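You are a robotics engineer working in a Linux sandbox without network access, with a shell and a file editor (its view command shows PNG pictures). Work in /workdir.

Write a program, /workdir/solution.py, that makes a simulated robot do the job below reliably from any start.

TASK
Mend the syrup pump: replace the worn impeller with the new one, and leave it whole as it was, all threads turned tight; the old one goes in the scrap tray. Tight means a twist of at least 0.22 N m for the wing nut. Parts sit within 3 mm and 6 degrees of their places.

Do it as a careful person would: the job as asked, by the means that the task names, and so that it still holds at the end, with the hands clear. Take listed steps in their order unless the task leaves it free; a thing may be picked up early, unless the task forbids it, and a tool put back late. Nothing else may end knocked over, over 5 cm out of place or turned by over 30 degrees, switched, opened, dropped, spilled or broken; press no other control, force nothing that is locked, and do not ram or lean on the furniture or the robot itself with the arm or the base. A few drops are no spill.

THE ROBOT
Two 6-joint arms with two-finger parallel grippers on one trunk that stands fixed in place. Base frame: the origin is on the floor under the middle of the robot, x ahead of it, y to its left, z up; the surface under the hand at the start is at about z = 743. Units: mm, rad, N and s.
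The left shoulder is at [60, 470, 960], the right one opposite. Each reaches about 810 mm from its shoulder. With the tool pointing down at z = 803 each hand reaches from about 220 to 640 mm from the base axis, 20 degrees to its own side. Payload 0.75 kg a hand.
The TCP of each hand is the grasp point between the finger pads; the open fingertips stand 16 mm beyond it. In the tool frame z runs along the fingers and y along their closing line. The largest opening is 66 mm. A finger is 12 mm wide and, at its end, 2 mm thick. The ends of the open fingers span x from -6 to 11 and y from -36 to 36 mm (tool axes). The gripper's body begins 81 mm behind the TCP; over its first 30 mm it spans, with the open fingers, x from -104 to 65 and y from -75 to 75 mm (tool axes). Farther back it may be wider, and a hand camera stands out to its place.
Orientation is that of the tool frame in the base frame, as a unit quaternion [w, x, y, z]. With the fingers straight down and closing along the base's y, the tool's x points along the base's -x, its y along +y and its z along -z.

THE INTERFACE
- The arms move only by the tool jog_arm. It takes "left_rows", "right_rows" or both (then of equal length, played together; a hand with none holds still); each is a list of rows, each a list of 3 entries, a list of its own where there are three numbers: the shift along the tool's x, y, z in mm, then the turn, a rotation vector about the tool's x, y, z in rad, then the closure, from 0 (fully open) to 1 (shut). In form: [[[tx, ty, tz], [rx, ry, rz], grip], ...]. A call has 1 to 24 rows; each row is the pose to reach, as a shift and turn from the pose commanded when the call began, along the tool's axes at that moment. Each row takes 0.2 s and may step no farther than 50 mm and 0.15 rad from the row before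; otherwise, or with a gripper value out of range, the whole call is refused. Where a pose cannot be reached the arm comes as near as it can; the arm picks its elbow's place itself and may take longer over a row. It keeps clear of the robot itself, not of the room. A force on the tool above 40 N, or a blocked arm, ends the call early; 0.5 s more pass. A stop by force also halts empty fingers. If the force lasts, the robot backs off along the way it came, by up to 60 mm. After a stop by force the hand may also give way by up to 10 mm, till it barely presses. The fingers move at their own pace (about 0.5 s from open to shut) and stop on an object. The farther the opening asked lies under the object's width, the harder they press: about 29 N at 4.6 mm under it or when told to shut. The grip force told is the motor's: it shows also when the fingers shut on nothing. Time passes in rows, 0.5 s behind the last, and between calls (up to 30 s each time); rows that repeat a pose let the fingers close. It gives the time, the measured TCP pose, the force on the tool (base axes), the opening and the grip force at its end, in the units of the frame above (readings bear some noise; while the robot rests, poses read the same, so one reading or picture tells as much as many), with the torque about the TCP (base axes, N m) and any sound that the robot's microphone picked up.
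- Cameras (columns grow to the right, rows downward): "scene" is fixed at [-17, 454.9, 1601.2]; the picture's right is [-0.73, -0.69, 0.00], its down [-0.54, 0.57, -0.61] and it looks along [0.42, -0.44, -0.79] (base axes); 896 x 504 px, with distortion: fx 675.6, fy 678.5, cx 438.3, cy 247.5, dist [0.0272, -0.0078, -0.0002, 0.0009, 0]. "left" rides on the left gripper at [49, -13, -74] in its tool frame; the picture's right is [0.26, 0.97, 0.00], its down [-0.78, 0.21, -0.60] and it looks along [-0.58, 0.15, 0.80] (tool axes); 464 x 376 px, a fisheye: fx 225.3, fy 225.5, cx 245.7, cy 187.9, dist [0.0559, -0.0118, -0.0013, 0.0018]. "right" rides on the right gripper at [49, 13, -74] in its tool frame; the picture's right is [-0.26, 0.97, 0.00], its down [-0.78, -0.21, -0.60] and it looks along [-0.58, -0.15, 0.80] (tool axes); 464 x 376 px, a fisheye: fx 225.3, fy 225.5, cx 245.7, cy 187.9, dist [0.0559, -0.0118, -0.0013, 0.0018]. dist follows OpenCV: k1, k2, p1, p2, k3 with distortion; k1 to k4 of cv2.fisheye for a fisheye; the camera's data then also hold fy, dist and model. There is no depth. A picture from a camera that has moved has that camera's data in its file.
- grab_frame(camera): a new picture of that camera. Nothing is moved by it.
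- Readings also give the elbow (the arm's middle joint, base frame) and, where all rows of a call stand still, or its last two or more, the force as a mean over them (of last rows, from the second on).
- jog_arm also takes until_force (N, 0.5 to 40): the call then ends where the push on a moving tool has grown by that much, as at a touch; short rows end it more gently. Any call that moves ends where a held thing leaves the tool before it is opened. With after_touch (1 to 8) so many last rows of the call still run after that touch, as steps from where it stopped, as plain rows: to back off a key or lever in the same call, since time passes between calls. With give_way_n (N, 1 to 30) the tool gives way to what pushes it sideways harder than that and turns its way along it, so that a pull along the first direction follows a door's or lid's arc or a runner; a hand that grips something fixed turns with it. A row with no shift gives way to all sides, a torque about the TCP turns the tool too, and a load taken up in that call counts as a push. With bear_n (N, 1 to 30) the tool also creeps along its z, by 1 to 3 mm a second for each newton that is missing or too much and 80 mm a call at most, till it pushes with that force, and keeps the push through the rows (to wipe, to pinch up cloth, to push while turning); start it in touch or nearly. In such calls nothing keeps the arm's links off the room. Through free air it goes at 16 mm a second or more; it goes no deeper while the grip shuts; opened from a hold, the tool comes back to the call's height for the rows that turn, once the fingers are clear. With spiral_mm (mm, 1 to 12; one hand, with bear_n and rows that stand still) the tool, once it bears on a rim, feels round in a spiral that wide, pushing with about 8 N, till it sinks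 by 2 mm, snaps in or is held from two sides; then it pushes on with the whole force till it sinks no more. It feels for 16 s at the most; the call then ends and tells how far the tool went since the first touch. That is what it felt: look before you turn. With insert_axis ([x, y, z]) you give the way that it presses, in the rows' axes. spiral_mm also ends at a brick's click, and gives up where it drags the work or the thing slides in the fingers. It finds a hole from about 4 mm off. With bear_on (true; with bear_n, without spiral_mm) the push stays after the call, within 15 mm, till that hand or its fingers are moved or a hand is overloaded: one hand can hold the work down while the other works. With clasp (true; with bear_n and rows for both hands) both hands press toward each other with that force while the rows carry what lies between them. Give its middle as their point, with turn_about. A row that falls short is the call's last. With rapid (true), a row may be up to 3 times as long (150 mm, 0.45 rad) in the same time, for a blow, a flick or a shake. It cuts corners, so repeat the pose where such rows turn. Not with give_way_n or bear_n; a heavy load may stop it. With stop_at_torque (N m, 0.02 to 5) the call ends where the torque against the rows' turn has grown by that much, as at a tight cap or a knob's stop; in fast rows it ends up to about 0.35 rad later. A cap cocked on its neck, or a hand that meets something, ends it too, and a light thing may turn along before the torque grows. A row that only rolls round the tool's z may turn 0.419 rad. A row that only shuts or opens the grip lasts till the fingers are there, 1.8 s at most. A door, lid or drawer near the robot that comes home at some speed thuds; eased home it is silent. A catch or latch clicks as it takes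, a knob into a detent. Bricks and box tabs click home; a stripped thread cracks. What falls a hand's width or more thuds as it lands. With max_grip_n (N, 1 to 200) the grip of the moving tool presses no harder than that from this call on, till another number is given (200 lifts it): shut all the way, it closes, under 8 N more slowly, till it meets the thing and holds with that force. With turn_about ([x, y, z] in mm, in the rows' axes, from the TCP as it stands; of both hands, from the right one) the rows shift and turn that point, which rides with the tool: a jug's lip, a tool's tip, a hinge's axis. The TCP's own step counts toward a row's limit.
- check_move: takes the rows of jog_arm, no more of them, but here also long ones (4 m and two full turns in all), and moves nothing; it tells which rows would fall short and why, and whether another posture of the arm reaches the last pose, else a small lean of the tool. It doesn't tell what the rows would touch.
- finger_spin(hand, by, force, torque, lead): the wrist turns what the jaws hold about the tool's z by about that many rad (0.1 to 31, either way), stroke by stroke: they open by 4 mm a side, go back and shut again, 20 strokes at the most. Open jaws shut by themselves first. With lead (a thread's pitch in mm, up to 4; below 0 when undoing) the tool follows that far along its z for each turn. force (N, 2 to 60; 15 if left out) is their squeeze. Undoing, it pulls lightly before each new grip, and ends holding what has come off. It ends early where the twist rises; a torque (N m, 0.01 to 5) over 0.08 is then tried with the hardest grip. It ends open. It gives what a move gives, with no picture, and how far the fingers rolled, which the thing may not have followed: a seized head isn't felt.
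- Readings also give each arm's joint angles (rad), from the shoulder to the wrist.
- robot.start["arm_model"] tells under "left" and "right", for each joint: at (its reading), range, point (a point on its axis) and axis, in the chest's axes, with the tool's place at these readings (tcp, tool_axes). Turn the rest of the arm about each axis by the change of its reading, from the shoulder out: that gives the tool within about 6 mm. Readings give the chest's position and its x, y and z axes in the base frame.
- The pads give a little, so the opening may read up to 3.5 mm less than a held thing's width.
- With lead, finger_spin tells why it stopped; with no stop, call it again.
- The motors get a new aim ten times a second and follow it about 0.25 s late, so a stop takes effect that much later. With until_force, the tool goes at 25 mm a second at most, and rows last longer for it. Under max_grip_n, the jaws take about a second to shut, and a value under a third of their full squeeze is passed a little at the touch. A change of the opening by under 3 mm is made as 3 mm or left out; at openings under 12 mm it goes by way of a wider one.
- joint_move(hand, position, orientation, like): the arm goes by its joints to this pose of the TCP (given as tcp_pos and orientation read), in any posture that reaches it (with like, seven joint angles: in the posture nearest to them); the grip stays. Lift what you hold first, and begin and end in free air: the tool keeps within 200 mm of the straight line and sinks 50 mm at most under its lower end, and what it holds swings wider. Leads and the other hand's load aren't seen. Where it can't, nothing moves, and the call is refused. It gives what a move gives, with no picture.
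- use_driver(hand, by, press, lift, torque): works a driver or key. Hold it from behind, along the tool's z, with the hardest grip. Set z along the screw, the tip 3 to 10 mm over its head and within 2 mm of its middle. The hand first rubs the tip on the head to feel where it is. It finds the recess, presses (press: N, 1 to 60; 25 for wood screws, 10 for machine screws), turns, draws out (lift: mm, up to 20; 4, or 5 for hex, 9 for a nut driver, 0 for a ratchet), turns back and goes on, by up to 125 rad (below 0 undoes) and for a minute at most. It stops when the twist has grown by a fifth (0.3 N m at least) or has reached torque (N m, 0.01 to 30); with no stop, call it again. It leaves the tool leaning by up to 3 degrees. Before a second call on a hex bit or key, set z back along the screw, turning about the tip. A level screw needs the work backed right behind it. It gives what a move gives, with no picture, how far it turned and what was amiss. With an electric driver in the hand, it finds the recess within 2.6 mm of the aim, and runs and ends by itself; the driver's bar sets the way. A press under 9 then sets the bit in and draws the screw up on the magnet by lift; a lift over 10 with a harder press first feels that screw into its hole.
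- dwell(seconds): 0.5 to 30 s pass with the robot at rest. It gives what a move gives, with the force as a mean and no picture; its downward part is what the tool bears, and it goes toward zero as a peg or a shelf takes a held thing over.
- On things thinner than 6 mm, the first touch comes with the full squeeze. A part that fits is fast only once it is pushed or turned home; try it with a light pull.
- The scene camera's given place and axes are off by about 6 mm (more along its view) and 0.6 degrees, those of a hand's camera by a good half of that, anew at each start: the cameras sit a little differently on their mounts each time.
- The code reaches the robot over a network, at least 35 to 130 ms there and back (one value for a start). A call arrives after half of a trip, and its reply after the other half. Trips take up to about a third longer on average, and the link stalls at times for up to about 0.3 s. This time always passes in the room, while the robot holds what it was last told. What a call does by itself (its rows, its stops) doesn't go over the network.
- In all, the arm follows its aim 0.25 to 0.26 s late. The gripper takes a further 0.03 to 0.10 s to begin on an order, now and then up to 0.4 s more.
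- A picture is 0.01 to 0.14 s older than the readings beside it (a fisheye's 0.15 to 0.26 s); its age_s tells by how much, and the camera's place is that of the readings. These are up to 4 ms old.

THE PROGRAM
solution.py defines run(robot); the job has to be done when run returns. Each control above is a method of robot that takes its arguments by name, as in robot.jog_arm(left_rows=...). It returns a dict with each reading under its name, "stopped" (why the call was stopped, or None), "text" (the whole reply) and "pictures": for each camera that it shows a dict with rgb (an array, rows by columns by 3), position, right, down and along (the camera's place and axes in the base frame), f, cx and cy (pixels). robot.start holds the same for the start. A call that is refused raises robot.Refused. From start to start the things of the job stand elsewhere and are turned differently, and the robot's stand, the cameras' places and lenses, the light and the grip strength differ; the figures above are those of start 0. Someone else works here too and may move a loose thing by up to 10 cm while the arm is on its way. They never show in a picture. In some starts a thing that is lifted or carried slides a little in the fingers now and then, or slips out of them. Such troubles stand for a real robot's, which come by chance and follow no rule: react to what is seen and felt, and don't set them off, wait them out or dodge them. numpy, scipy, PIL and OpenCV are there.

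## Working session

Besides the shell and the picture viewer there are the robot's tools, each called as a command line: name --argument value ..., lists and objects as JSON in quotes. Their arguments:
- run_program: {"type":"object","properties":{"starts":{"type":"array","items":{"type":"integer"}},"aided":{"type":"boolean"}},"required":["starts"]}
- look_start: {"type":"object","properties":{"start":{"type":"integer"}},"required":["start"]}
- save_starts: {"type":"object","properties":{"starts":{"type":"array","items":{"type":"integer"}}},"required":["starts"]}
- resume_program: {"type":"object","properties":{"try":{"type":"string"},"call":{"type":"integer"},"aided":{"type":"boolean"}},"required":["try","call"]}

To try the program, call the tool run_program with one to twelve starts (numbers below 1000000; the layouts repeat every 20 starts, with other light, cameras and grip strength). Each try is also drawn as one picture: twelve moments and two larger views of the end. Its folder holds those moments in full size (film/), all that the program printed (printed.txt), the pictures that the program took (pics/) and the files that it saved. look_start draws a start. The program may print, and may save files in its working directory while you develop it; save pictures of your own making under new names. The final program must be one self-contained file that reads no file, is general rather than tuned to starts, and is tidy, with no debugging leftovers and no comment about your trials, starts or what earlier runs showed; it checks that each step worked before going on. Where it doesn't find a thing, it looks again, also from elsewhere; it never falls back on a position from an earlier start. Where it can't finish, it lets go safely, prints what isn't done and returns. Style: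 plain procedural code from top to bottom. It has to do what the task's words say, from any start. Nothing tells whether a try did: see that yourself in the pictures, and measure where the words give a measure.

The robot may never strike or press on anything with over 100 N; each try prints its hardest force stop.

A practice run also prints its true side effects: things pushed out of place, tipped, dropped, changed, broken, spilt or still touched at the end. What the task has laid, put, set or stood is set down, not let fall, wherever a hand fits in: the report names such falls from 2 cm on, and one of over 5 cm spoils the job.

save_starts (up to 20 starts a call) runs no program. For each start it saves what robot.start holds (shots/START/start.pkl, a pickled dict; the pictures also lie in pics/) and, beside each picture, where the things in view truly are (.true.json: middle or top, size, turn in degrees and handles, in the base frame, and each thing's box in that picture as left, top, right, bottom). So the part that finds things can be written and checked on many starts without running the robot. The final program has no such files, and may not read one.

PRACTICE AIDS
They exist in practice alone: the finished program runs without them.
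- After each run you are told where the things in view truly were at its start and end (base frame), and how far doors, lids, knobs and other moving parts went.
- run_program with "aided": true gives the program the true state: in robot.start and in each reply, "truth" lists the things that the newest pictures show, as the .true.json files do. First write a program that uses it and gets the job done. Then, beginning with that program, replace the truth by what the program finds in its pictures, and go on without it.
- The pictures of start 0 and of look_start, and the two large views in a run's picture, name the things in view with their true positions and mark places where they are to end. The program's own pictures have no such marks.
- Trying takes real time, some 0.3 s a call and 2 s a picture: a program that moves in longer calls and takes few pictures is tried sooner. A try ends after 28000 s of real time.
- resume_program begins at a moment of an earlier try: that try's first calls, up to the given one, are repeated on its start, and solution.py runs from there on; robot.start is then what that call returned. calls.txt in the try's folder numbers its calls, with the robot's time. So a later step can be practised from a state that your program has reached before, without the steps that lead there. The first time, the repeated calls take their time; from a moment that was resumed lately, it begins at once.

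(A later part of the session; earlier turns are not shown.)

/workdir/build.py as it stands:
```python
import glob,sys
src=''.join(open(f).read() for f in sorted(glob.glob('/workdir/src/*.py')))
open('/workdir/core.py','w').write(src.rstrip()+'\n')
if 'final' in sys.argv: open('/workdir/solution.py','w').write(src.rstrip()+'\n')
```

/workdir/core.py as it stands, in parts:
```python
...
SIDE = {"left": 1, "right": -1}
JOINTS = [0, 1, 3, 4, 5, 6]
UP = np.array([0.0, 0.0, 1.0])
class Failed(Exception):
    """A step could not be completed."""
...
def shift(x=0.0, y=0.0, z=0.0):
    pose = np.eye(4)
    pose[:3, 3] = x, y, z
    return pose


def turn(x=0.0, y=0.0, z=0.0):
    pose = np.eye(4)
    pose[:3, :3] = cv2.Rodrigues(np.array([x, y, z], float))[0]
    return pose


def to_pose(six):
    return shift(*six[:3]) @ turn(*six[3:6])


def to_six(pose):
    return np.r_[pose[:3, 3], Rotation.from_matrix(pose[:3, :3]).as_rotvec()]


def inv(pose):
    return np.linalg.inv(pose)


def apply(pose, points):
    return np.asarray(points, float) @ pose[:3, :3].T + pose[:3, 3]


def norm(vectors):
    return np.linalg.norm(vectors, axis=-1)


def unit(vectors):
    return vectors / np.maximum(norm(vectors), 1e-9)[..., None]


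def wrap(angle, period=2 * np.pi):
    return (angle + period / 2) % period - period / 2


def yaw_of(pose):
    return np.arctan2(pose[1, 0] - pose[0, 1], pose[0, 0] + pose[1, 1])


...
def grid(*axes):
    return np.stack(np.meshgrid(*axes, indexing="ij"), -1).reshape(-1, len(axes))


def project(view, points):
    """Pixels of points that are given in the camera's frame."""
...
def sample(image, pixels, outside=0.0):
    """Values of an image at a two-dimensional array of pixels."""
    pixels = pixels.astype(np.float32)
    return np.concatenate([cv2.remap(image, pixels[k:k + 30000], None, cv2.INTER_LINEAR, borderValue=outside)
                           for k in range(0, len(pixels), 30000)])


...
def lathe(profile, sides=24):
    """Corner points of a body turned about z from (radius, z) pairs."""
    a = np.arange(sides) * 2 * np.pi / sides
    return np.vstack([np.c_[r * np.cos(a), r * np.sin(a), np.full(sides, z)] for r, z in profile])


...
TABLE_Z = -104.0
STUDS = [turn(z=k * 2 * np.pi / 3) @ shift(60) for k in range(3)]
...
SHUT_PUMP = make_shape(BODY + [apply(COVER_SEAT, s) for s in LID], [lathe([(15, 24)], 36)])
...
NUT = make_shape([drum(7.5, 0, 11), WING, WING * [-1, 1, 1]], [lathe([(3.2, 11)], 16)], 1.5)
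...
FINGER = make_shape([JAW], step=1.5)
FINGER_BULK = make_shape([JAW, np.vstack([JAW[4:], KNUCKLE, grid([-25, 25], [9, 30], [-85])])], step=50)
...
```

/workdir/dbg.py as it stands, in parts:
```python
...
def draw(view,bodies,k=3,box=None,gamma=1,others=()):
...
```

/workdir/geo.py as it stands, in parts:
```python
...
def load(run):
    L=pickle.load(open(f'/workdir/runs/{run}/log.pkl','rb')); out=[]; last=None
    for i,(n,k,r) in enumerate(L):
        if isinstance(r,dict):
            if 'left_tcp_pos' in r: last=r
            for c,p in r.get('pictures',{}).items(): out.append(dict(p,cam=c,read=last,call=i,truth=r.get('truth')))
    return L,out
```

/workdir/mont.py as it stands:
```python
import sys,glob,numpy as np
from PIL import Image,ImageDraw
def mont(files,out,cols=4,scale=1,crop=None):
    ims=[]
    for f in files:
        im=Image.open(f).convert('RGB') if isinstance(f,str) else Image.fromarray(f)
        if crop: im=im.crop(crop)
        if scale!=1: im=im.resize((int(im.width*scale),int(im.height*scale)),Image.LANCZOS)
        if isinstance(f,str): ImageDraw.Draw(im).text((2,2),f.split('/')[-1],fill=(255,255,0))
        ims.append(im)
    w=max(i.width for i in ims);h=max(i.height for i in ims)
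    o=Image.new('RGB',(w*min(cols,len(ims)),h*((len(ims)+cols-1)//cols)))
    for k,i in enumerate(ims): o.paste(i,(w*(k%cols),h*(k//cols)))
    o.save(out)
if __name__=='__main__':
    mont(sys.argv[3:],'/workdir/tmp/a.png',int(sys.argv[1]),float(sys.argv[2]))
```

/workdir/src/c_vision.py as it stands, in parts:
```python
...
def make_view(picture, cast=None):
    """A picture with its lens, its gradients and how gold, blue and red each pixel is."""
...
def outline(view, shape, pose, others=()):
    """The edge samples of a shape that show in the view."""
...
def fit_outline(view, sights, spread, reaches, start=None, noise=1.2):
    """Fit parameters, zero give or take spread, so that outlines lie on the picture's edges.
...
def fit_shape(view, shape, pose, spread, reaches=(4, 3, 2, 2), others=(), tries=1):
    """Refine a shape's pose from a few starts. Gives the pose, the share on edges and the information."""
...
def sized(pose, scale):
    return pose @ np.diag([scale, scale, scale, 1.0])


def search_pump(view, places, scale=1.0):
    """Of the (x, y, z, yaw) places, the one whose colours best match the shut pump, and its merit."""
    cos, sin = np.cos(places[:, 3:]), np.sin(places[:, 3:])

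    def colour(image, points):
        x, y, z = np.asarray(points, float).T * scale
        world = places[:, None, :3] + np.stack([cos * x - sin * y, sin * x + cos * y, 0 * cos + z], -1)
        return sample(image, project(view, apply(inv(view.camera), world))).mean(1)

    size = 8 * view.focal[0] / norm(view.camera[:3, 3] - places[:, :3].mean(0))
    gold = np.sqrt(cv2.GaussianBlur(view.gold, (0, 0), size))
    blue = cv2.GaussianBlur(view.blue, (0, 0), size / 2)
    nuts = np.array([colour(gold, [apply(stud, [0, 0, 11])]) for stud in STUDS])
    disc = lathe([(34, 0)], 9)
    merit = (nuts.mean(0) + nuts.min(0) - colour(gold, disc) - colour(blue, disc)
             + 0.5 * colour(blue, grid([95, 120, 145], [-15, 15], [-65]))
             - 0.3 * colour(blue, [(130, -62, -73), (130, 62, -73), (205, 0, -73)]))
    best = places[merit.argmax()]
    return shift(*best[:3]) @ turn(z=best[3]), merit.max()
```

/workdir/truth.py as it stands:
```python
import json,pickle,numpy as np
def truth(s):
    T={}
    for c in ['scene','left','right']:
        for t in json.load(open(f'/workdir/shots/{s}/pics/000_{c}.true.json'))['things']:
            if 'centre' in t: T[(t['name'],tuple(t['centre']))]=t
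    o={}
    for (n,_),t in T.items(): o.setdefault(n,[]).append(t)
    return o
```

```bash
cd /workdir; python3 - <<'E'
s=open('src/c_vision.py').read()
s=s.replace('''def search_pump(view, places, scale=1.0):
    """Of the (x, y, z, yaw) places, the one whose colours best match the shut pump, and its merit."""''','''def standing(place):
    return shift(*place[:3]) @ turn(z=place[3])


def pump_merit(view, places, scale=1.0):
    """How well the picture's colours match the shut pump at each (x, y, z, yaw) place."""''')
i=s.index('    merit = (nuts.mean')
s=s[:i]+'''    return (nuts.mean(0) + nuts.min(0) - colour(gold, disc) - colour(blue, disc)
            + 0.5 * colour(blue, grid([95, 120, 145], [-15, 15], [-65]))
            - 0.3 * colour(blue, [(130, -62, -73), (130, 62, -73), (205, 0, -73)]))


'''
open('src/c_vision.py','w').write(s)
E
cat > src/d_motion.py <<'E'
# ---------------------------------------------------------------- the arms

def pointing(point, heading, lean=(0.0, 0.0)):
    """A tool pose with the fingers down and the hand camera looking toward the heading."""
    return shift(*point) @ turn(*lean[:2]) @ turn(z=heading) @ turn(y=np.pi)


def bearing(arm, point):
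    return np.arctan2(point[1] - arm.shoulder[1], point[0] - arm.shoulder[0])


def stretch(arm, point):
    return norm(point[:2] - arm.shoulder[:2])


def to_polar(arm, pose):
    """Bearing, stretch, height, lean about x and y, and wrist roll of a tool pose."""
    point, back = pose[:3, 3], -pose[:3, 2]
    lean = unit(np.cross(UP, back)) * np.arctan2(norm(back[:2]), back[2])
    heading = yaw_of(turn(*-lean) @ pose @ turn(y=np.pi))
    return np.r_[bearing(arm, point), stretch(arm, point), point[2], lean[:2], wrap(heading - bearing(arm, point))]


def from_polar(arm, polar):
    point = arm.shoulder[:2] + polar[1] * np.array([np.cos(polar[0]), np.sin(polar[0])])
    return pointing([*point, polar[2]], polar[0] + polar[5], polar[3:5])


def forward(arm, angles):
    """The tool's pose at these joint angles, and its Jacobian."""
    model, pose, points, axes = arm.model, arm.chest, [], []
    for j, angle in zip(JOINTS, angles):
        point, axis = np.array(model["point"][j]), unit(np.array(model["axis"][j]))
        points.append(apply(pose, point))
        axes.append(pose[:3, :3] @ axis)
        pose = pose @ shift(*point) @ turn(*axis * (angle - model["at"][j])) @ shift(*-point)
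    pose = pose @ shift(*model["tcp"]) @ arm.tool_turn
    return pose, np.c_[np.cross(axes, pose[:3, 3] - points), 200 * np.array(axes)].T


def joints_for(arm, pose):
    """Joint angles, elbow up, that put the tool at this pose."""
    polar = to_polar(arm, pose)
    way = np.sign(arm.model["axis"][0][2])
    angles = np.array([way * polar[0], 0.2, 1.8, 0.0, 1.1, -way * polar[5]])
    for _ in range(30):
        now, jacobian = forward(arm, angles)
        miss = np.r_[pose[:3, 3] - now[:3, 3], 200 * to_six(pose @ inv(now))[3:]]
        if norm(miss) < 0.01:
            break
        angles += np.clip(np.linalg.solve(jacobian.T @ jacobian + 25 * np.eye(6), jacobian.T @ miss), -0.4, 0.4)
    return angles


def read_pose(job, arm):
    w, x, y, z = job.reading[arm.name + "_orientation"]
    return shift(*job.reading[arm.name + "_tcp_pos"]) @ turn(*Rotation.from_quat([x, y, z, w]).as_rotvec())


def read_joints(job, arm):
    return np.array(job.reading[arm.name + "_joint angles"])[JOINTS]


def opening(job, arm):
    return job.reading[arm.name + "_grip_width"]


def joint_error(arm, angles, offsets):
    """What takes a pose as read to the pose as it truly is."""
    return forward(arm, angles + offsets)[0] @ inv(forward(arm, angles)[0])


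def tool_pose(job, arm):
    return arm.trim @ joint_error(arm, read_joints(job, arm), arm.offsets) @ read_pose(job, arm)


def as_read(arm, pose):
    """What the readings will tell when the tool truly is at this pose."""
    pose = inv(arm.trim) @ pose
    return joint_error(arm, joints_for(arm, pose), -arm.offsets) @ pose


def make_arm(job, name):
    model = job.reading["arm_model"][name]
    chest = shift(*job.reading["chest position"]) @ turn(*to_six_of_axes(job.reading["chest axes"]))
    arm = SimpleNamespace(
        name=name, model=model, chest=chest, tool_turn=turn(*to_six_of_axes(model["tool_axes"])),
        shoulder=apply(chest, model["point"][1]), offsets=np.zeros(6), trim=np.eye(4),
        width=66.0, cast=None, calibrated=False)
    arm.aim = read_pose(job, arm)
    arm.given_mount = inv(arm.aim) @ make_view(job.reading["pictures"][name]).camera
    arm.mount = arm.given_mount
    return arm


def to_six_of_axes(axes):
    return Rotation.from_matrix(np.transpose(axes)).as_rotvec()


def call(job, control, **arguments):
    reply = getattr(job.robot, control)(**arguments)
    if "left_tcp_pos" in reply:
        job.reading = reply
    return reply


def jog(job, arm, aims, **options):
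    """Play commanded poses, one a row. Gives why the robot stopped early, if it did."""
    for k in range(0, len(aims), 24):
        steps = [to_six(inv(arm.aim) @ aim) for aim in aims[k:k + 24]]
        rows = [[s[:3].tolist(), s[3:].tolist(), float(np.clip(1 - arm.width / 66, 0, 1))] for s in steps]
        stopped = call(job, "jog_arm", **{arm.name + "_rows": rows}, **options)["stopped"]
        arm.aim = read_pose(job, arm) if stopped else aims[k:k + 24][-1]
        if stopped:
            return stopped
    return None


def path(arm, start, end, step=30.0):
    """Poses from start to end, swung round the shoulder and clear of the wrist's end stop."""
    a, b = to_polar(arm, start), to_polar(arm, end)
    d = b - a
    length = norm(d[:3] * [max(a[1], b[1]), 1, 1])
    count = int(max(length / step, (abs(d[0] + d[5]) + norm(d[3:5])) / 0.14)) + 1
    return [from_polar(arm, a + d * (k + 1) / count) for k in range(count)]


def move(job, arm, *poses, step=30.0):
    """Go through these true poses."""
    aims = [arm.aim]
    for pose in poses:
        aims += path(arm, aims[-1], as_read(arm, pose), step)
    return jog(job, arm, aims[1:])


def set_opening(job, arm, width, **options):
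    arm.width = width
    jog(job, arm, [arm.aim], **options)
    return opening(job, arm)


def park(job, arm):
    move(job, arm, pointing(arm.shoulder + [270, 60 * SIDE[arm.name], 90], 0.0), step=40)


E
cat > src/e_calibrate.py <<'E'
# ---------------------------------------------------------------- looking and calibrating

def finger_poses(width):
    return [np.diag([1.0, side, 1.0, 1.0]) @ shift(y=width / 2) for side in (1, -1)]


def look(job, arm):
    """A new view from the arm's camera, placed where that camera truly is."""
    picture = call(job, "grab_frame", camera=arm.name)["pictures"][arm.name]
    view = make_view(picture, arm.cast)
    view.arm, view.joints, view.width = arm, read_joints(job, arm), opening(job, arm)
    view.read = view.camera @ inv(arm.given_mount)
    place_view(view)
    return view


def place_view(view):
    arm = view.arm
    view.tool = arm.trim @ joint_error(arm, view.joints, arm.offsets) @ view.read
    view.camera = view.tool @ arm.mount
    view.blockers = [(FINGER_BULK, view.tool @ pose) for pose in finger_poses(view.width - 1)]


def calibrate_mount(job, arm):
    """Find how the camera sits on the hand, from the outline of the fingers."""
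    spread = np.array([3, 3, 4, 0.005, 0.005, 0.005])
    random = np.random.default_rng(0)
    total, weighted, good = np.diag(spread ** -2.0), np.zeros(6), 0
    for width in (30, 66, 40, 55, 20, 66):
        set_opening(job, arm, width)
        view = look(job, arm)
        view.camera, view.blockers = arm.given_mount, []
        sights = []
        for pose in finger_poses(view.width):
            edges = outline(view, FINGER, pose)
            tip = edges[:, 2] > 15
            edges = edges[(edges[:, 2] > -22) & (tip | ((edges[:, 0] > 0) == (abs(edges[:, 4]) > 0.2)))]
            sights.append((edges, lambda x, pose=pose: view.camera @ to_pose(x) @ inv(view.camera) @ pose))
        x, share, info = max((fit_outline(view, sights, spread, (20, 12, 8, 4, 2, 2), random.normal(0, spread), 0.5)
                              for _ in range(15)), key=lambda fit: fit[1])
        note("mount", arm.name, x, share)
        if share > 0.55:
            total, weighted, good = total + info, weighted + (info + np.diag(spread ** -2.0)) @ x, good + 1
        if good == 2:
            arm.mount = arm.given_mount @ inv(to_pose(np.linalg.solve(total, weighted)))
            return
    raise Failed("the %s camera doesn't show its fingers" % arm.name)


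def adjust(job):
    """Solve for the pump's pose and scale and the arms' joint offsets over all sightings."""
    spread = np.radians([1.5, 0.5, 0.5, 3, 3, 3])
    slack = np.diag([0.5, 0.5, 0.5, 0.003, 0.003, 0.003]) ** 2
    roots = [np.linalg.cholesky(inv(inv(v.info + np.eye(6) * 1e-3) + slack)).T for v in job.sightings]

    def misses(x):
        found = [x[5:11] / spread, x[11:] / spread, [(x[4] - 1) / 0.04]]
        for view, root in zip(job.sightings, roots):
            offsets = x[5:11] if view.arm is job.arms[0] else x[11:]
            camera = joint_error(view.arm, view.joints, offsets) @ view.read @ view.arm.mount
            seen = view.pump.copy()
            seen[:3, 3] *= x[4]
            found.append(root @ to_six(inv(standing(x)) @ camera @ seen))
        return np.concatenate(found)

    start = np.r_[job.pump[:3, 3], yaw_of(job.pump), job.scale, job.arms[0].offsets, job.arms[1].offsets]
    x = least_squares(misses, start, loss="soft_l1", x_scale=np.r_[5, 5, 5, [0.02] * 14], max_nfev=25).x
    job.scale, job.pump = x[4], sized(standing(x), x[4])
    job.arms[0].offsets, job.arms[1].offsets = x[5:11], x[11:]
    job.table = x[2] + TABLE_Z * x[4]


def sight_pump(job, arm, rough):
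    """Look at the shut pump and add what is seen to the calibration."""
    view = look(job, arm)
    guess = job.pump
    if rough:
        near = np.arange(-48, 49, 4)
        places = grid(near, near, [-24, -12, 0, 12, 24], np.arange(-0.2, 0.21, 0.05)) + np.r_[guess[:3, 3], yaw_of(guess)]
        guess = sized(standing(places[pump_merit(view, places, job.scale).argmax()]), job.scale)
    spread = np.array([2, 2, 6, 0.05, 0.05, 0.03]) if rough else np.array([3, 3, 3, 0.015, 0.015, 0.015])
    pose, share, view.info = fit_shape(view, SHUT_PUMP, guess, spread, (8, 6, 4, 3, 2), tries=30 if rough else 10)
    note("sight", arm.name, share, to_six(inv(job.pump) @ pose))
    show(view, [(SHUT_PUMP, pose)])
    if share < 0.38:
        return False
    view.pump = sized(inv(view.camera) @ pose, 1 / job.scale)
    view.pump[:3, 3] /= job.scale
    job.sightings.append(view)
    adjust(job)
    if arm.cast is None:
        arm.cast = grey_of(view, pose)
    return True


def grey_of(view, pump):
    """The camera's colour cast, from the bare metal of the cover."""
    pixels = project(view, apply(inv(view.camera) @ pump, lathe([(30, 0), (36, 0), (8, 24)])))
    level = np.log(sample(view.rgb, pixels[None])[0] + 12)
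    level = level[level.max(1) <= max(np.log(250), np.percentile(level.max(1), 20))]
    return np.median(level - level[:, 1:2], axis=0)


def within_reach(arm, point, reach=585.0):
    """The point, drawn in toward the shoulder till a hand pointing down gets there."""
    most = np.sqrt(reach ** 2 - (point[2] + 200 - arm.shoulder[2]) ** 2)
    share = np.clip(stretch(arm, point), 200, most) / stretch(arm, point)
    return np.r_[arm.shoulder[:2] + (point[:2] - arm.shoulder[:2]) * share, point[2]]


def viewpoint(arm, point, height, back, roll=0.0):
    """A tool pose above a point and short of it, from which the hand camera sees it."""
    heading = bearing(arm, point) + roll
    stand = within_reach(arm, point + [-back * np.cos(heading), -back * np.sin(heading), height])
    ahead = point - stand + [30 * np.cos(heading), 30 * np.sin(heading), 0]
    return pointing(stand, np.arctan2(ahead[1], ahead[0]))


def calibrate(job, arm):
    """Circle the shut pump to learn where it stands and how the arm's readings are off."""
    seen = 0
    for height, back, roll in ((130, 40, 0), (100, 30, 1.2), (60, 20, 0.5), (50, 110, 0), (100, 30, -1.2), (60, 20, -0.4)):
        move(job, arm, viewpoint(arm, job.pump[:3, 3], height if seen else 130, back, roll))
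        if not arm.calibrated:
            calibrate_mount(job, arm)
            arm.calibrated = True
        seen += sight_pump(job, arm, seen < 2)
    return seen >= 4


def start_job(robot):
    job = SimpleNamespace(robot=robot, reading=robot.start, sightings=[], scale=1.0)
    job.arms = [make_arm(job, name) for name in SIDE]
    places = grid(np.arange(180, 600, 8), np.arange(-450, 450, 8), [845], np.arange(0, 6.28, 0.14))
    merit = sum(pump_merit(make_view(p), places) for p in robot.start["pictures"].values())
    job.pump = standing(places[merit.argmax()])
    return job


E
cat > src/z_debug.py <<'E'
def note(*a):
    pass


def show(*a, **k):
    pass
E
cat > harness.py <<'E'
"""dev wrapper: logs calls, notes, overlays and checkpoints"""
import os; os.environ['OMP_NUM_THREADS']='1'; os.environ['OPENBLAS_NUM_THREADS']='1'
import pickle,time,copy,traceback,numpy as np,cv2
import core,dbg
from PIL import Image
np.set_printoptions(precision=3,suppress=True,linewidth=220)
class Wrap:
    def __init__(s,robot,n0=0):
        s.r=robot; s.start=robot.start; s.Refused=robot.Refused; s.log=[('start',{},robot.start)]; s.n=n0; s.t=0
        s.f=open('notes.txt','w'); os.makedirs('ov',exist_ok=True); s.k=0
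        core.note=s.note; core.show=s.show; core.checkpoint=s.checkpoint
    def __getattr__(s,n):
        def f(**k):
            try: r=getattr(s.r,n)(**k)
            except s.Refused as e: s.note('REFUSED',n,e); raise
            s.n+=1; s.t=r.get('time_s',s.t); s.log.append((n,k,{a:b for a,b in r.items() if a!='pictures'}))
            extra={a:b for a,b in r.items() if b and not a.startswith(('left_','right_','chest')) and a not in('text','time_s','truth','pictures','taken') and 'joints allow' not in a}
            if extra: s.note('  >>',n,extra)
            return r
        return f
    def note(s,*a):
        print('[%d %.0fs]'%(s.n,s.t),*[('%.3f'%x if isinstance(x,(float,np.floating)) else x) for x in a],file=s.f,flush=True)
    def show(s,view,bodies,tag=''):
        s.k+=1; d={k:v for k,v in vars(view).items() if k in('camera','fisheye','cast','lens','focal','centre','tool','width','read','joints')}
        d['png']=cv2.imencode('.png',view.rgb.astype(np.uint8))[1]
        name=lambda sh:[k for k,v in vars(core).items() if v is sh][0]
        d['bodies']=[(name(sh),p) for sh,p in bodies]; d['blockers']=[(name(sh),p) for sh,p in view.blockers]; d['truth']=s.log[-1][2].get('truth')
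        pickle.dump(d,open('ov/%04d_%03d%s.pkl'%(s.n,s.k,tag),'wb'))
    def checkpoint(s,job,name):
        r=job.robot; job.robot=None
        for v in job.sightings:
            for k in ('rgb','dx','dy','light','gold','blue','red','blockers'): vars(v).pop(k,None)
        pickle.dump(job,open('ck_%d.pkl'%s.n,'wb')); job.robot=r; s.note('CHECKPOINT',name)
    def resume(s,run,n):
        job=pickle.load(open('/workdir/runs/%s/ck_%d.pkl'%(run,n),'rb')); job.robot=s; s.n=n; return job
    def close(s): pickle.dump(s.log,open('log.pkl','wb'))
def go(robot,fn):
    w=Wrap(robot)
    try: fn(w)
    except Exception: traceback.print_exc(); w.note(traceback.format_exc())
    finally: w.close()
E
cat >> dbg.py <<'E'
import core
def loadov(f):
    d=pickle.load(open(f,'rb')); C=d['camera']; L=d['lens']
    v=make_view(dict(rgb=cv2.imdecode(d['png'],1),position=C[:3,3],right=C[:3,0],down=C[:3,1],along=C[:3,2],model='fisheye' if d['fisheye'] else 'radial',dist=L[3::-1] if d['fisheye'] else [L[2],L[1],0,0,L[0]],f=d['focal'][0],fy=d['focal'][1],cx=d['centre'][0],cy=d['centre'][1]),d['cast'])
    v.blockers=[(getattr(core,n),p) for n,p in d['blockers']]; v.bodies=[(getattr(core,n),p) for n,p in d['bodies']]; v.names=[n for n,p in d['bodies']]
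    for k in ('tool','width','read','joints','truth'): setattr(v,k,d.get(k))
    return v
def ov(run,calls=None,k=2,box=(90,0,400,230),cols=3,raw=False,gamma=1):
    fs=sorted(glob.glob(f'/workdir/runs/{run}/ov/*.pkl')); ims=[]
    for f in fs:
        if calls is None or int(os.path.basename(f)[:4]) in calls:
            v=loadov(f); im=draw(v,[] if raw else v.bodies,k,box,gamma).copy(); cv2.putText(im,os.path.basename(f)[:-4],(3,14),0,.5,(255,255,0),1); ims.append(im)
    mont(ims,'/workdir/tmp/a.png',cols)
E
python3 build.py; cat > solution.py <<'E'
import sys; sys.path.insert(0,'/workdir')
import harness
from core import *
def main(w):
    job=start_job(w); L,R=job.arms
    park(job,L)
    w.note(calibrate(job,R),job.pump[:3,3],np.degrees(yaw_of(job.pump)),job.scale,np.degrees(R.offsets),job.table)
    w.checkpoint(job,'cal')
    p=apply(job.pump@STUDS[0],[0,0,60]); G=pointing(p,bearing(R,p))
    move(job,R,shift(z=30)@G,G)
    def rep(tag):
        T=read_pose(job,R); w.note(tag,(inv(G)@R.aim)[:3,3].round(1),(inv(G)@T)[:3,3].round(1),((joints_for(R,R.aim)-joints_for(R,T))*1000).round(0),job.reading['right_ft_force'])
    rep('0')
    for ax in range(3):
        for sgn,n in ((1,7),(-1,12),(1,5)):
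            for k in range(n):
                d=np.zeros(3); d[ax]=sgn*(1 if ax<2 else 2); jog(job,R,[R.aim@shift(*d)]); rep('xyz'[ax])
    for k in range(4): jog(job,R,[R.aim]*10); rep('rest')
def run(robot): harness.go(robot,main)
E
```

```text
(no output)
```

run_program --starts '[9]'

```text
start 9: the program ran to its end; ended at 94 s after 94 calls; force stops 0; side effects: none; picture: runs/004_start9/film.png
truly, at the start (base frame, mm): syrup pump middle [389.0, -125.0, 796.0], turned -85.0 degrees; new impeller middle [457.0, -437.0, 770.0], turned 17.0 degrees; pump cover middle [354.0, -129.0, 854.0], turned -85.0 degrees; wing nut middle [401.0, -124.0, 857.0], turned -150.0 degrees; wing nut middle [304.0, -80.0, 857.0], turned 43.0 degrees; wing nut middle [314.0, -186.0, 857.0], turned 94.0 degrees; scrap tray top [488.0, 65.0, 743.0], turned -99.0 degrees; scrap tray middle [488.0, 65.0, 752.0], turned -99.0 degrees; drip insert middle [378.0, 310.0, 752.0], turned -86.0 degrees; spares board middle [406.0, -523.0, 743.0], turned -97.0 degrees; pump leaflet middle [744.0, -302.0, 878.0], turned -87.0 degrees
truly, at the end (base frame, mm): syrup pump middle [389.0, -125.0, 796.0], turned -85.0 degrees; new impeller middle [457.0, -437.0, 770.0], turned 17.0 degrees; pump cover middle [354.0, -129.0, 854.0], turned -85.0 degrees; wing nut middle [401.0, -124.0, 857.0], turned -150.0 degrees; wing nut middle [304.0, -80.0, 857.0], turned 43.0 degrees; wing nut middle [314.0, -186.0, 857.0], turned 94.0 degrees; scrap tray top [488.0, 65.0, 743.0], turned -99.0 degrees; scrap tray middle [488.0, 65.0, 752.0], turned -99.0 degrees; drip insert middle [378.0, 310.0, 752.0], turned -86.0 degrees; pump leaflet middle [744.0, -302.0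, 878.0], turned -87.0 degrees; deli cup middle [743.0, 49.0, 776.0], turned -4.0 degrees; spares board middle [406.0, -523.0, 743.0], turned -97.0 degrees
```

```bash
cd /workdir; cat runs/004*/notes.txt
```

```text
[4 11s] mount right [ 0.125 -2.025 -0.802  0.     0.003  0.003] 0.934
[6 12s] mount right [ 0.18  -1.994 -0.511  0.001  0.002  0.004] 0.918
[7 12s] sight right 0.541 [-11.486  -9.86    6.013   0.048   0.023  -0.049]
[9 15s] sight right 0.542 [ 1.713  0.106 -0.509 -0.005  0.011  0.002]
[11 18s] sight right 0.606 [ 0.58  -0.657  0.1    0.005 -0.001 -0.007]
[13 20s] sight right 0.498 [-2.869  0.069  0.158  0.001 -0.    -0.011]
[15 23s] sight right 0.569 [ 2.028  0.596  1.034  0.007  0.001 -0.004]
[17 25s] sight right 0.516 [ 1.091 -0.063 -1.505 -0.004 -0.     0.012]
[17 25s] True [ 343.279 -137.82   848.198] 4.849 1.026 [ 0.     0.035 -0.471 -3.15   1.3    0.83 ] 741.484
[17 25s] CHECKPOINT cal
[18 27s] 0 [-2.3 10.4  1.8] [-3.4 10.8 -3.9] [ -3.   6.  10.   5. -10.  -6.] [1.7, 2.1, 4.2]
[19 28s] x [-1.3 10.4  1.8] [-4.1 11.  -3.1] [-3.  1. 16.  6. -8. -7.] [0.6, 1.6, 4.2]
[20 28s] x [-0.3 10.4  1.8] [-3.  10.4 -1.6] [ -2.  -3.  17.   7. -11.  -9.] [1.2, 2.5, 3.2]
[21 29s] x [ 0.7 10.5  1.8] [-1.9 10.6 -0.2] [ -2.  -7.  19.   5. -12.  -8.] [3.3, 3.4, 2.9]
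[22 30s] x [ 1.7 10.5  1.8] [-1.9 10.6 -0.1] [ -2. -10.  24.   5. -14.  -8.] [2.0, 2.9, 2.9]
[23 31s] x [ 2.7 10.5  1.8] [ 0.  10.4  2.4] [ -2. -13.  19.   5. -11.  -6.] [3.6, 5.1, 1.9]
[24 32s] x [ 3.7 10.5  1.9] [ 2.  10.3  4.5] [ -2. -15.  16.   6. -10.  -8.] [5.4, 5.2, 2.2]
[25 32s] x [ 4.7 10.5  1.9] [ 2.9 10.5  5.9] [ -2. -19.  18.   6. -13.  -8.] [6.3, 4.9, 1.7]
[26 33s] x [ 3.7 10.5  1.9] [ 2.9 10.5  6. ] [ -2. -16.  13.   6. -10.  -8.] [3.8, 3.9, 0.3]
[27 34s] x [ 2.7 10.5  1.8] [ 2.9 10.5  6. ] [ -2. -13.   7.   6.  -8.  -8.] [1.1, 1.3, 0.3]
[28 35s] x [ 1.7 10.5  1.8] [ 2.9 10.5  6. ] [-2. -9.  1.  6. -5. -8.] [-2.2, -2.7, -1.7]
[29 35s] x [ 0.7 10.5  1.8] [ 2.9 10.5  5.9] [-2. -4. -7.  5.  0. -7.] [-6.9, -6.1, -2.7]
[30 36s] x [-0.3 10.4  1.8] [-0.4 10.6  1.5] [-3. -2.  4.  6. -5. -8.] [-7.9, -7.3, -2.6]
[31 37s] x [-1.3 10.4  1.8] [-0.4 10.5  1.4] [-2.  1. -1.  6. -3. -8.] [-7.2, -6.7, -1.6]
[32 38s] x [-2.3 10.4  1.8] [-1.6 10.4  0.3] [-3.  3.  0.  7. -4. -9.] [-9.3, -9.2, -1.6]
[33 38s] x [-3.3 10.4  1.8] [-2.8 10.3 -0.1] [-2.  3.  2.  7. -5. -8.] [-8.8, -7.9, -1.9]
[34 39s] x [-4.3 10.4  1.7] [-3.6 10.5 -0.3] [-3.  4.  1.  7. -6. -9.] [-9.5, -7.4, -0.7]
[35 40s] x [-5.3 10.4  1.7] [-3.6 10.5 -0.3] [-3.  7. -5.  7. -3. -8.] [-8.9, -8.7, -2.1]
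[36 41s] x [-6.3 10.4  1.7] [-4.8 10.4  0.6] [-3.  6. -5.  7. -1. -8.] [-8.1, -8.8, -1.9]
[37 42s] x [-7.3 10.4  1.7] [-7.3 10.4  0.5] [-2.  1.  4.  7. -5. -8.] [-9.7, -8.8, -1.9]
[38 42s] x [-6.3 10.4  1.7] [-7.3 10.4  0.5] [-2. -3.  9.  7. -7. -8.] [-4.0, -4.4, 0.6]
[39 43s] x [-5.3 10.4  1.7] [-7.3 10.4  0.5] [ -2.  -6.  15.   7. -10.  -9.] [0.8, -0.2, 1.8]
[40 44s] x [-4.3 10.4  1.7] [-5.6 10.6  2.7] [-2. -9. 11.  5. -7. -8.] [3.9, 4.2, 2.5]
[41 45s] x [-3.3 10.4  1.8] [-5.1 10.4  3.7] [ -2. -14.  18.   6. -12.  -8.] [4.2, 5.8, 3.1]
[42 45s] x [-2.3 10.4  1.8] [-3.6 10.4  5.2] [ -2. -16.  15.   7. -11.  -8.] [6.0, 6.5, 2.9]
[43 46s] y [-2.3 11.4  1.7] [-3.5 10.3  5.3] [ -0. -16.  14.   7. -10.  -6.] [5.0, 4.7, 1.3]
[44 47s] y [-2.3 12.4  1.7] [-3.4 10.7  5.3] [  1. -15.  14.   7. -10.  -5.] [3.6, 3.5, 0.8]
[45 48s] y [-2.3 13.4  1.6] [-3.6 11.1  5.4] [  2. -16.  14.   7. -10.  -4.] [2.7, 3.0, 0.8]
[46 48s] y [-2.3 14.4  1.6] [-3.5 11.8  5.4] [  3. -16.  14.   7. -10.  -3.] [4.3, 3.6, 2.2]
[47 49s] y [-2.3 15.4  1.5] [-3.5 13.7  5.7] [  1. -16.  13.   7.  -9.  -5.] [6.4, 6.2, 1.6]
[48 50s] y [-2.3 16.4  1.5] [-3.4 14.1  5.7] [  2. -16.  13.   7.  -8.  -3.] [2.8, 4.2, 1.0]
[49 51s] y [-2.3 17.4  1.4] [-3.3 14.4  5.8] [  4. -16.  12.   7.  -8.  -2.] [3.4, 3.8, 0.0]
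[50 52s] y [-2.3 16.4  1.5] [-3.3 14.6  5.8] [  1. -16.  12.   7.  -8.  -4.] [4.3, 4.1, 1.3]
[51 52s] y [-2.3 15.4  1.5] [-3.3 14.6  5.8] [ -1. -16.  12.   7.  -8.  -6.] [4.8, 5.7, 1.8]
[52 53s] y [-2.3 14.4  1.6] [-3.4 14.2  5.8] [ -2. -16.  13.   7.  -8.  -8.] [4.7, 7.0, 2.8]
[53 54s] y [-2.3 13.4  1.6] [-3.4 13.8  5.9] [ -3. -16.  12.   7.  -8. -11.] [5.6, 6.3, 1.3]
[54 55s] y [-2.3 12.4  1.7] [-3.5 12.1  5.8] [ -2. -16.  14.   7.  -9.  -9.] [1.2, 2.2, 0.1]
[55 56s] y [-2.3 11.4  1.7] [-3.6 11.7  5.8] [ -2. -16.  13.   5.  -8.  -8.] [5.1, 6.0, 1.1]
[56 56s] y [-2.3 10.4  1.8] [-3.2 10.9  6.4] [ -3. -15.  10.   5.  -5.  -8.] [5.5, 6.4, 2.0]
[57 57s] y [-2.3  9.4  1.8] [-3.  10.5  6.6] [ -4. -15.   8.   5.  -4.  -9.] [4.9, 6.1, 0.5]
[58 58s] y [-2.3  8.4  1.9] [-2.9  9.3  6.7] [ -4. -15.   8.   5.  -4.  -9.] [6.4, 6.5, 1.9]
[59 59s] y [-2.3  7.4  1.9] [-3.2  7.8  6.8] [ -3. -16.  10.   5.  -5.  -8.] [1.8, 2.2, -0.2]
[60 60s] y [-2.3  6.4  2. ] [-3.2  7.7  6.9] [ -5. -17.  12.   6.  -8. -10.] [6.5, 5.4, 1.4]
[61 60s] y [-2.3  5.4  2. ] [-2.8  6.4  6.7] [ -4. -14.   8.   5.  -4.  -9.] [1.3, 2.1, -0.3]
[62 61s] y [-2.3  6.4  2. ] [-2.8  6.4  6.7] [ -2. -14.   8.   5.  -4.  -7.] [2.1, 2.8, -1.1]
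[63 62s] y [-2.3  7.4  1.9] [-2.9  6.4  6.7] [  0. -14.   8.   5.  -4.  -5.] [5.3, 4.3, 0.2]
[64 63s] y [-2.3  8.4  1.9] [-2.9  7.   6.7] [  0. -15.   9.   7.  -6.  -3.] [3.8, 3.2, 0.3]
[65 63s] y [-2.3  9.4  1.8] [-2.8  7.6  6.8] [  1. -16.  10.   6.  -8.  -1.] [5.0, 2.6, 0.4]
[66 64s] y [-2.3 10.4  1.8] [-3.1  8.5  6.9] [  2. -17.  12.   6.  -8.  -1.] [3.6, 3.3, 0.9]
[67 65s] z [-2.3 10.5  3.8] [-3.1  9.3  6.8] [  1. -12.  10.   6.  -7.  -2.] [5.2, 5.7, 2.0]
[68 66s] z [-2.4 10.7  5.8] [-3.6  9.3  7.2] [  1. -12.  15.   6. -13.  -2.] [3.8, 3.9, 3.6]
[69 66s] z [-2.4 10.8  7.8] [-4.2  9.2  7.2] [  1.  -9.  17.   5. -13.  -2.] [4.2, 3.9, 3.0]
[70 67s] z [-2.4 10.9  9.8] [-4.9  9.2  7.4] [  1.  -6.  19.   7. -14.  -3.] [3.7, 3.4, 3.4]
[71 68s] z [-2.4 11.  11.8] [-4.6  8.9  9.2] [  2.  -3.  15.   6. -10.  -4.] [4.0, 2.8, 2.8]
[72 69s] z [-2.5 11.1 13.7] [-4.1  9.1 11.3] [ 1. -2. 12.  8. -9. -4.] [3.8, 3.9, 2.8]
[73 70s] z [-2.5 11.2 15.7] [-4.6  9.  11.3] [  1.   0.  16.   9. -13.  -3.] [0.3, 0.6, 3.1]
[74 70s] z [-2.5 11.1 13.7] [-4.8  9.1 11.3] [ 2. -2. 13.  7. -7. -5.] [0.4, 0.3, 1.8]
[75 71s] z [-2.4 11.  11.8] [-4.1  9.1 11.3] [ 1. -4.  9.  8. -4. -5.] [-2.5, -2.4, -0.1]
[76 72s] z [-2.4 10.9  9.8] [-2.9  9.2 11.1] [ 1. -7.  7.  7. -6. -5.] [-4.4, -4.6, -1.0]
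[77 73s] z [-2.4 10.8  7.8] [-2.3  9.2 11.1] [ 1. -9.  5.  6. -4. -4.] [-4.2, -4.5, -2.7]
[78 74s] z [-2.4 10.7  5.8] [-1.5  9.1 11.3] [  1. -12.   1.   6.  -3.  -4.] [-3.5, -4.5, -2.5]
[79 74s] z [-2.3 10.5  3.8] [-0.6  9.2 10.9] [  0. -14.  -1.   6.  -3.  -2.] [-5.6, -4.9, -3.0]
[80 75s] z [-2.3 10.4  1.8] [-0.5  9.4 10.6] [ -0. -15.  -5.   6.   2.  -3.] [-4.8, -4.5, -2.5]
[81 76s] z [-2.3 10.3 -0.2] [-0.4  9.4  9.7] [ -0. -18.  -5.   5.   2.  -2.] [-3.6, -3.1, -4.0]
[82 77s] z [-2.2 10.2 -2.2] [-0.   9.2  9.1] [ -0. -21.  -4.   6.   1.  -2.] [-3.6, -3.9, -3.4]
[83 78s] z [-2.2 10.1 -4.2] [0.4 9.2 8.6] [ -0. -22.  -7.   5.   3.  -2.] [-3.5, -2.7, -4.8]
[84 78s] z [-2.2 10.  -6.2] [-0.   9.2  6.3] [  0. -25.  -2.   4.  -2.  -2.] [-2.7, -3.1, -5.2]
[85 79s] z [-2.1  9.9 -8.2] [0.7 9.2 5.9] [ -1. -25.  -6.   5.   1.  -2.] [-2.1, -1.2, -4.9]
[86 80s] z [-2.2 10.  -6.2] [0.1 9.4 5.3] [ -1. -23.  -0.   6.  -5.  -3.] [0.1, 0.1, -2.0]
[87 80s] z [-2.2 10.1 -4.2] [-1.   9.3  5.4] [ -1. -22.   4.   6.  -6.  -3.] [1.7, 1.1, -1.0]
[88 81s] z [-2.2 10.2 -2.2] [-1.7  9.3  5.4] [ -0. -19.   6.   5.  -7.  -3.] [1.9, 2.0, -0.9]
[89 82s] z [-2.3 10.3 -0.2] [-3.1  9.3  5.2] [ -0. -18.  11.   6.  -7.  -3.] [3.0, 2.1, 0.4]
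[90 83s] z [-2.3 10.4  1.8] [-4.3  9.3  5.4] [  0. -17.  16.   6.  -8.  -3.] [5.9, 6.5, 2.7]
[91 86s] rest [-2.3 10.4  1.8] [-4.3  9.3  5.4] [  0. -17.  16.   6.  -8.  -3.] [6.2, 5.6, 1.8]
[92 88s] rest [-2.3 10.4  1.8] [-4.3  9.3  5.4] [  0. -17.  16.   6.  -8.  -3.] [5.8, 5.5, 2.1]
[93 91s] rest [-2.3 10.4  1.8] [-4.3  9.3  5.4] [  0. -17.  16.   6.  -8.  -3.] [6.2, 5.1, 1.9]
[94 94s] rest [-2.3 10.4  1.8] [-4.3  9.3  5.4] [  0. -17.  16.   6.  -8.  -3.] [6.2, 5.5, 1.7]
```

```bash
cd /workdir; python3 - <<'E'
s=open('src/d_motion.py').read()
s=s.replace('''width=66.0, cast=None, calibrated=False)''','''width=66.0, cast=None, calibrated=False,
        drag=np.array([[-2, -14, -2, 0, -7, -5], [2, 5, 10, 5, 0, 3]]) / 1000)''')
s=s.replace('''        miss = np.r_[pose[:3, 3] - now[:3, 3], 200 * to_six(pose @ inv(now))[3:]]
''','''        miss = gap(now, pose)
''')
s=s.replace('''def joints_for(''','''def gap(pose, goal):
    """Shift and turn from a pose to a goal in base axes, the turn as an arc of 200 mm radius."""
    return np.r_[goal[:3, 3] - pose[:3, 3], 200 * to_six(goal @ inv(pose))[3:]]


def joints_for(''')
s=s.replace('''def set_opening(''','''def steer(job, arm, goal, free=True, step=4.0):
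    """One short move to a true pose that makes up for the friction in each joint.

    A joint only moves once its command leads it by its drag, which is learnt in free air.
    Heavy joints that are nearly right stay put, and the wrist makes up for them.
    """
    before = read_pose(job, arm)
    jacobian = forward(arm, read_joints(job, arm))[1]
    weights = np.array([1, 1, 0.5, 0.1, 0.1, 0.3])
    miss = gap(tool_pose(job, arm), goal)
    moving = abs(np.linalg.solve(jacobian, miss)) > [0.003, 0.0015, 0.006, -1, -1, -1]
    need = np.zeros(6)
    need[moving] = np.linalg.lstsq(jacobian[:, moving] * weights[:, None], miss * weights, rcond=None)[0]
    moving &= abs(need) > 0.0008
    way = (need > 0).astype(int), np.arange(6)
    lead = np.linalg.solve(jacobian, gap(before, arm.aim))
    slack = np.where(moving, arm.drag[way], 0.5 * (lead + arm.drag.mean(0)) if free else lead) - lead
    angles = joints_for(arm, arm.aim)
    count = int(norm(miss * [1, 1, 1, 0.2, 0.2, 0.2]) / step) + 1
    stopped = jog(job, arm, [joint_error(arm, angles, slack + need * (k + 1) / count) @ arm.aim for k in range(count)])
    if free and not stopped:
        after = read_pose(job, arm)
        lead = np.linalg.solve(jacobian, gap(after, arm.aim))
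        learnt = arm.drag[way] + 0.6 * (lead - arm.drag[way])
        arm.drag[way] = np.clip(np.where(moving, learnt, arm.drag[way]), -0.04, 0.03)
    return stopped


def settle(job, arm, goal, across=0.5, along=1.0, tries=8):
    """Steer till the tool is at the goal. Gives whether it got there."""
    for k in range(tries + 1):
        miss = gap(tool_pose(job, arm), goal)
        if (norm(miss[:2]) < across and abs(miss[2]) < along and norm(miss[3:]) < 4) or k == tries:
            note("settle", k, miss.round(1))
            return k < tries
        if steer(job, arm, goal, step=6.0):
            return False


def set_opening(''')
open('src/d_motion.py','w').write(s)
E
cat > src/f_work.py <<'E'
# ---------------------------------------------------------------- locating parts

def upright(pose):
    return shift(*pose[:3, 3]) @ turn(z=yaw_of(pose))


def rigid(pose):
    return sized(pose, 1 / norm(pose[:3, 0]))


def anchor(job, arm, shape, others=()):
    """Look at the pump, and trim the arm's pose so that it agrees with what is seen."""
    arm.trim = np.eye(4)
    view = look(job, arm)
    pose, share, _ = fit_shape(view, shape, job.pump, [1.5, 1.5, 1.5, 0.005, 0.005, 0.008], others=others, tries=6)
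    note("anchor", share, to_six(inv(job.pump) @ pose))
    if share > 0.3:
        arm.trim = job.pump @ inv(pose)
        place_view(view)
    return view


def nut_on_stud(job, view, stud):
    """The pose of the nut on this stud, or None."""
    seat = job.pump @ stud
    wings = grid([-17, -14, -11, 11, 14, 17], [0], [14, 17])
    poses = [seat @ shift(z=z) @ turn(z=a) for a in np.arange(0, np.pi, 0.08) for z in (1, 5)]
    gold = sample(view.gold, np.array([project(view, apply(inv(view.camera) @ pose, wings)) for pose in poses])).mean(1)
    pose, share, _ = fit_shape(view, NUT, poses[gold.argmax()], [0.3, 0.3, 2, 0.003, 0.003, 0.12], (3, 2, 2),
                               [(SHUT_PUMP, job.pump)], 8)
    note("nut", gold.max(), share, to_six(inv(seat) @ pose))
    show(view, [(SHUT_PUMP, job.pump), (NUT, pose)])
    return pose if gold.max() > 0.5 else None


E
python3 build.py; cat > solution.py <<'E'
import sys; sys.path.insert(0,'/workdir')
import harness
from core import *
def main(w):
    job=w.resume('004_start9',17); L,R=job.arms; R.drag=np.array([[-2, -14, -2, 0, -7, -5], [2, 5, 10, 5, 0, 3]]) / 1000
    def rep(tag,seat):
        T=tool_pose(job,R); r=job.reading; w.note(tag,(T[:3,3]-seat[:3,3]).round(1),np.degrees(to_polar(R,T)[3:]).round(1),r['right_grip_width'],r['right_finger_force'],r['right_ft_force'],r['right_ft_torque'])
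    for k in (0,1):
        seat=job.pump@STUDS[k]; p=seat[:3,3]; b=bearing(R,p); R.width=52
        move(job,R,pointing(p+[0,0,80],b),pointing(p+[0,0,50],b))
        v=anchor(job,R,SHUT_PUMP); n=nut_on_stud(job,v,STUDS[k])
        h=b+wrap(yaw_of(n)+np.pi/2-b+1.5,np.pi)-1.5
        move(job,R,pointing(p+[0,0,46],h)); settle(job,R,pointing(p+[0,0,42],h))
        v=anchor(job,R,SHUT_PUMP); n=nut_on_stud(job,v,STUDS[k])
        h+=wrap(yaw_of(n)+np.pi/2-h,np.pi); G=pointing([p[0],p[1],n[2,3]+21],h)
        settle(job,R,G); v=anchor(job,R,SHUT_PUMP); n=nut_on_stud(job,v,STUDS[k]); settle(job,R,G); rep('at',seat)
        w.checkpoint(job,'pregrip')
        set_opening(job,R,0,max_grip_n=200); rep('grip',seat); v=anchor(job,R,SHUT_PUMP); n=nut_on_stud(job,v,STUDS[k])
        if k==0:
            for i in range(2):
                call(job,'finger_spin',hand='right',by=-6.28,force=25,lead=-1.25); rep('spin',seat)
                v=anchor(job,R,SHUT_PUMP); n=nut_on_stud(job,v,STUDS[k])
            R.aim=read_pose(job,R); set_opening(job,R,52); move(job,R,shift(z=60)@tool_pose(job,R))
        else:
            for i in range(4):
                a=R.aim
                for j in range(4):
                    jog(job,R,[R.aim@turn(z=-np.pi/8*(q+1)) for q in range(2)]); rep('turn',seat)
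                set_opening(job,R,50); jog(job,R,[R.aim@turn(z=np.pi/8*(q+1)) for q in range(8)]); rep('back',seat)
                v=anchor(job,R,SHUT_PUMP); n=nut_on_stud(job,v,STUDS[k]); set_opening(job,R,0)
            w.checkpoint(job,'mid')
def run(robot): harness.go(robot,main)
E
```

```text
(no output)
```

resume_program --try "004_start9" --call 17

```text
start 9: the program ran to its end; ended at 154 s after 85 calls; force stops 0; side effects: ip nut1 is still touched; picture: runs/005_start9/film.png
truly, at the start (base frame, mm): syrup pump middle [389.0, -125.0, 796.0], turned -85.0 degrees; new impeller middle [457.0, -437.0, 770.0], turned 17.0 degrees; pump cover middle [354.0, -129.0, 854.0], turned -85.0 degrees; wing nut middle [401.0, -124.0, 857.0], turned -150.0 degrees; wing nut middle [304.0, -80.0, 857.0], turned 43.0 degrees; wing nut middle [314.0, -186.0, 857.0], turned 94.0 degrees; scrap tray top [488.0, 65.0, 743.0], turned -99.0 degrees; scrap tray middle [488.0, 65.0, 752.0], turned -99.0 degrees; drip insert middle [378.0, 310.0, 752.0], turned -86.0 degrees; spares board middle [406.0, -523.0, 743.0], turned -97.0 degrees; pump leaflet middle [744.0, -302.0, 878.0], turned -87.0 degrees
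truly, at the end (base frame, mm): syrup pump middle [389.0, -125.0, 796.0], turned -85.0 degrees; new impeller middle [457.0, -437.0, 770.0], turned 17.0 degrees; pump cover middle [354.0, -129.0, 854.0], turned -85.0 degrees; wing nut middle [401.0, -124.0, 858.0], turned 7.0 degrees; wing nut middle [304.0, -80.0, 859.0], turned 41.0 degrees; wing nut middle [314.0, -186.0, 857.0], turned 94.0 degrees; scrap tray top [488.0, 65.0, 743.0], turned -99.0 degrees; scrap tray middle [488.0, 65.0, 752.0], turned -99.0 degrees; drip insert middle [378.0, 310.0, 752.0], turned -86.0 degrees
```

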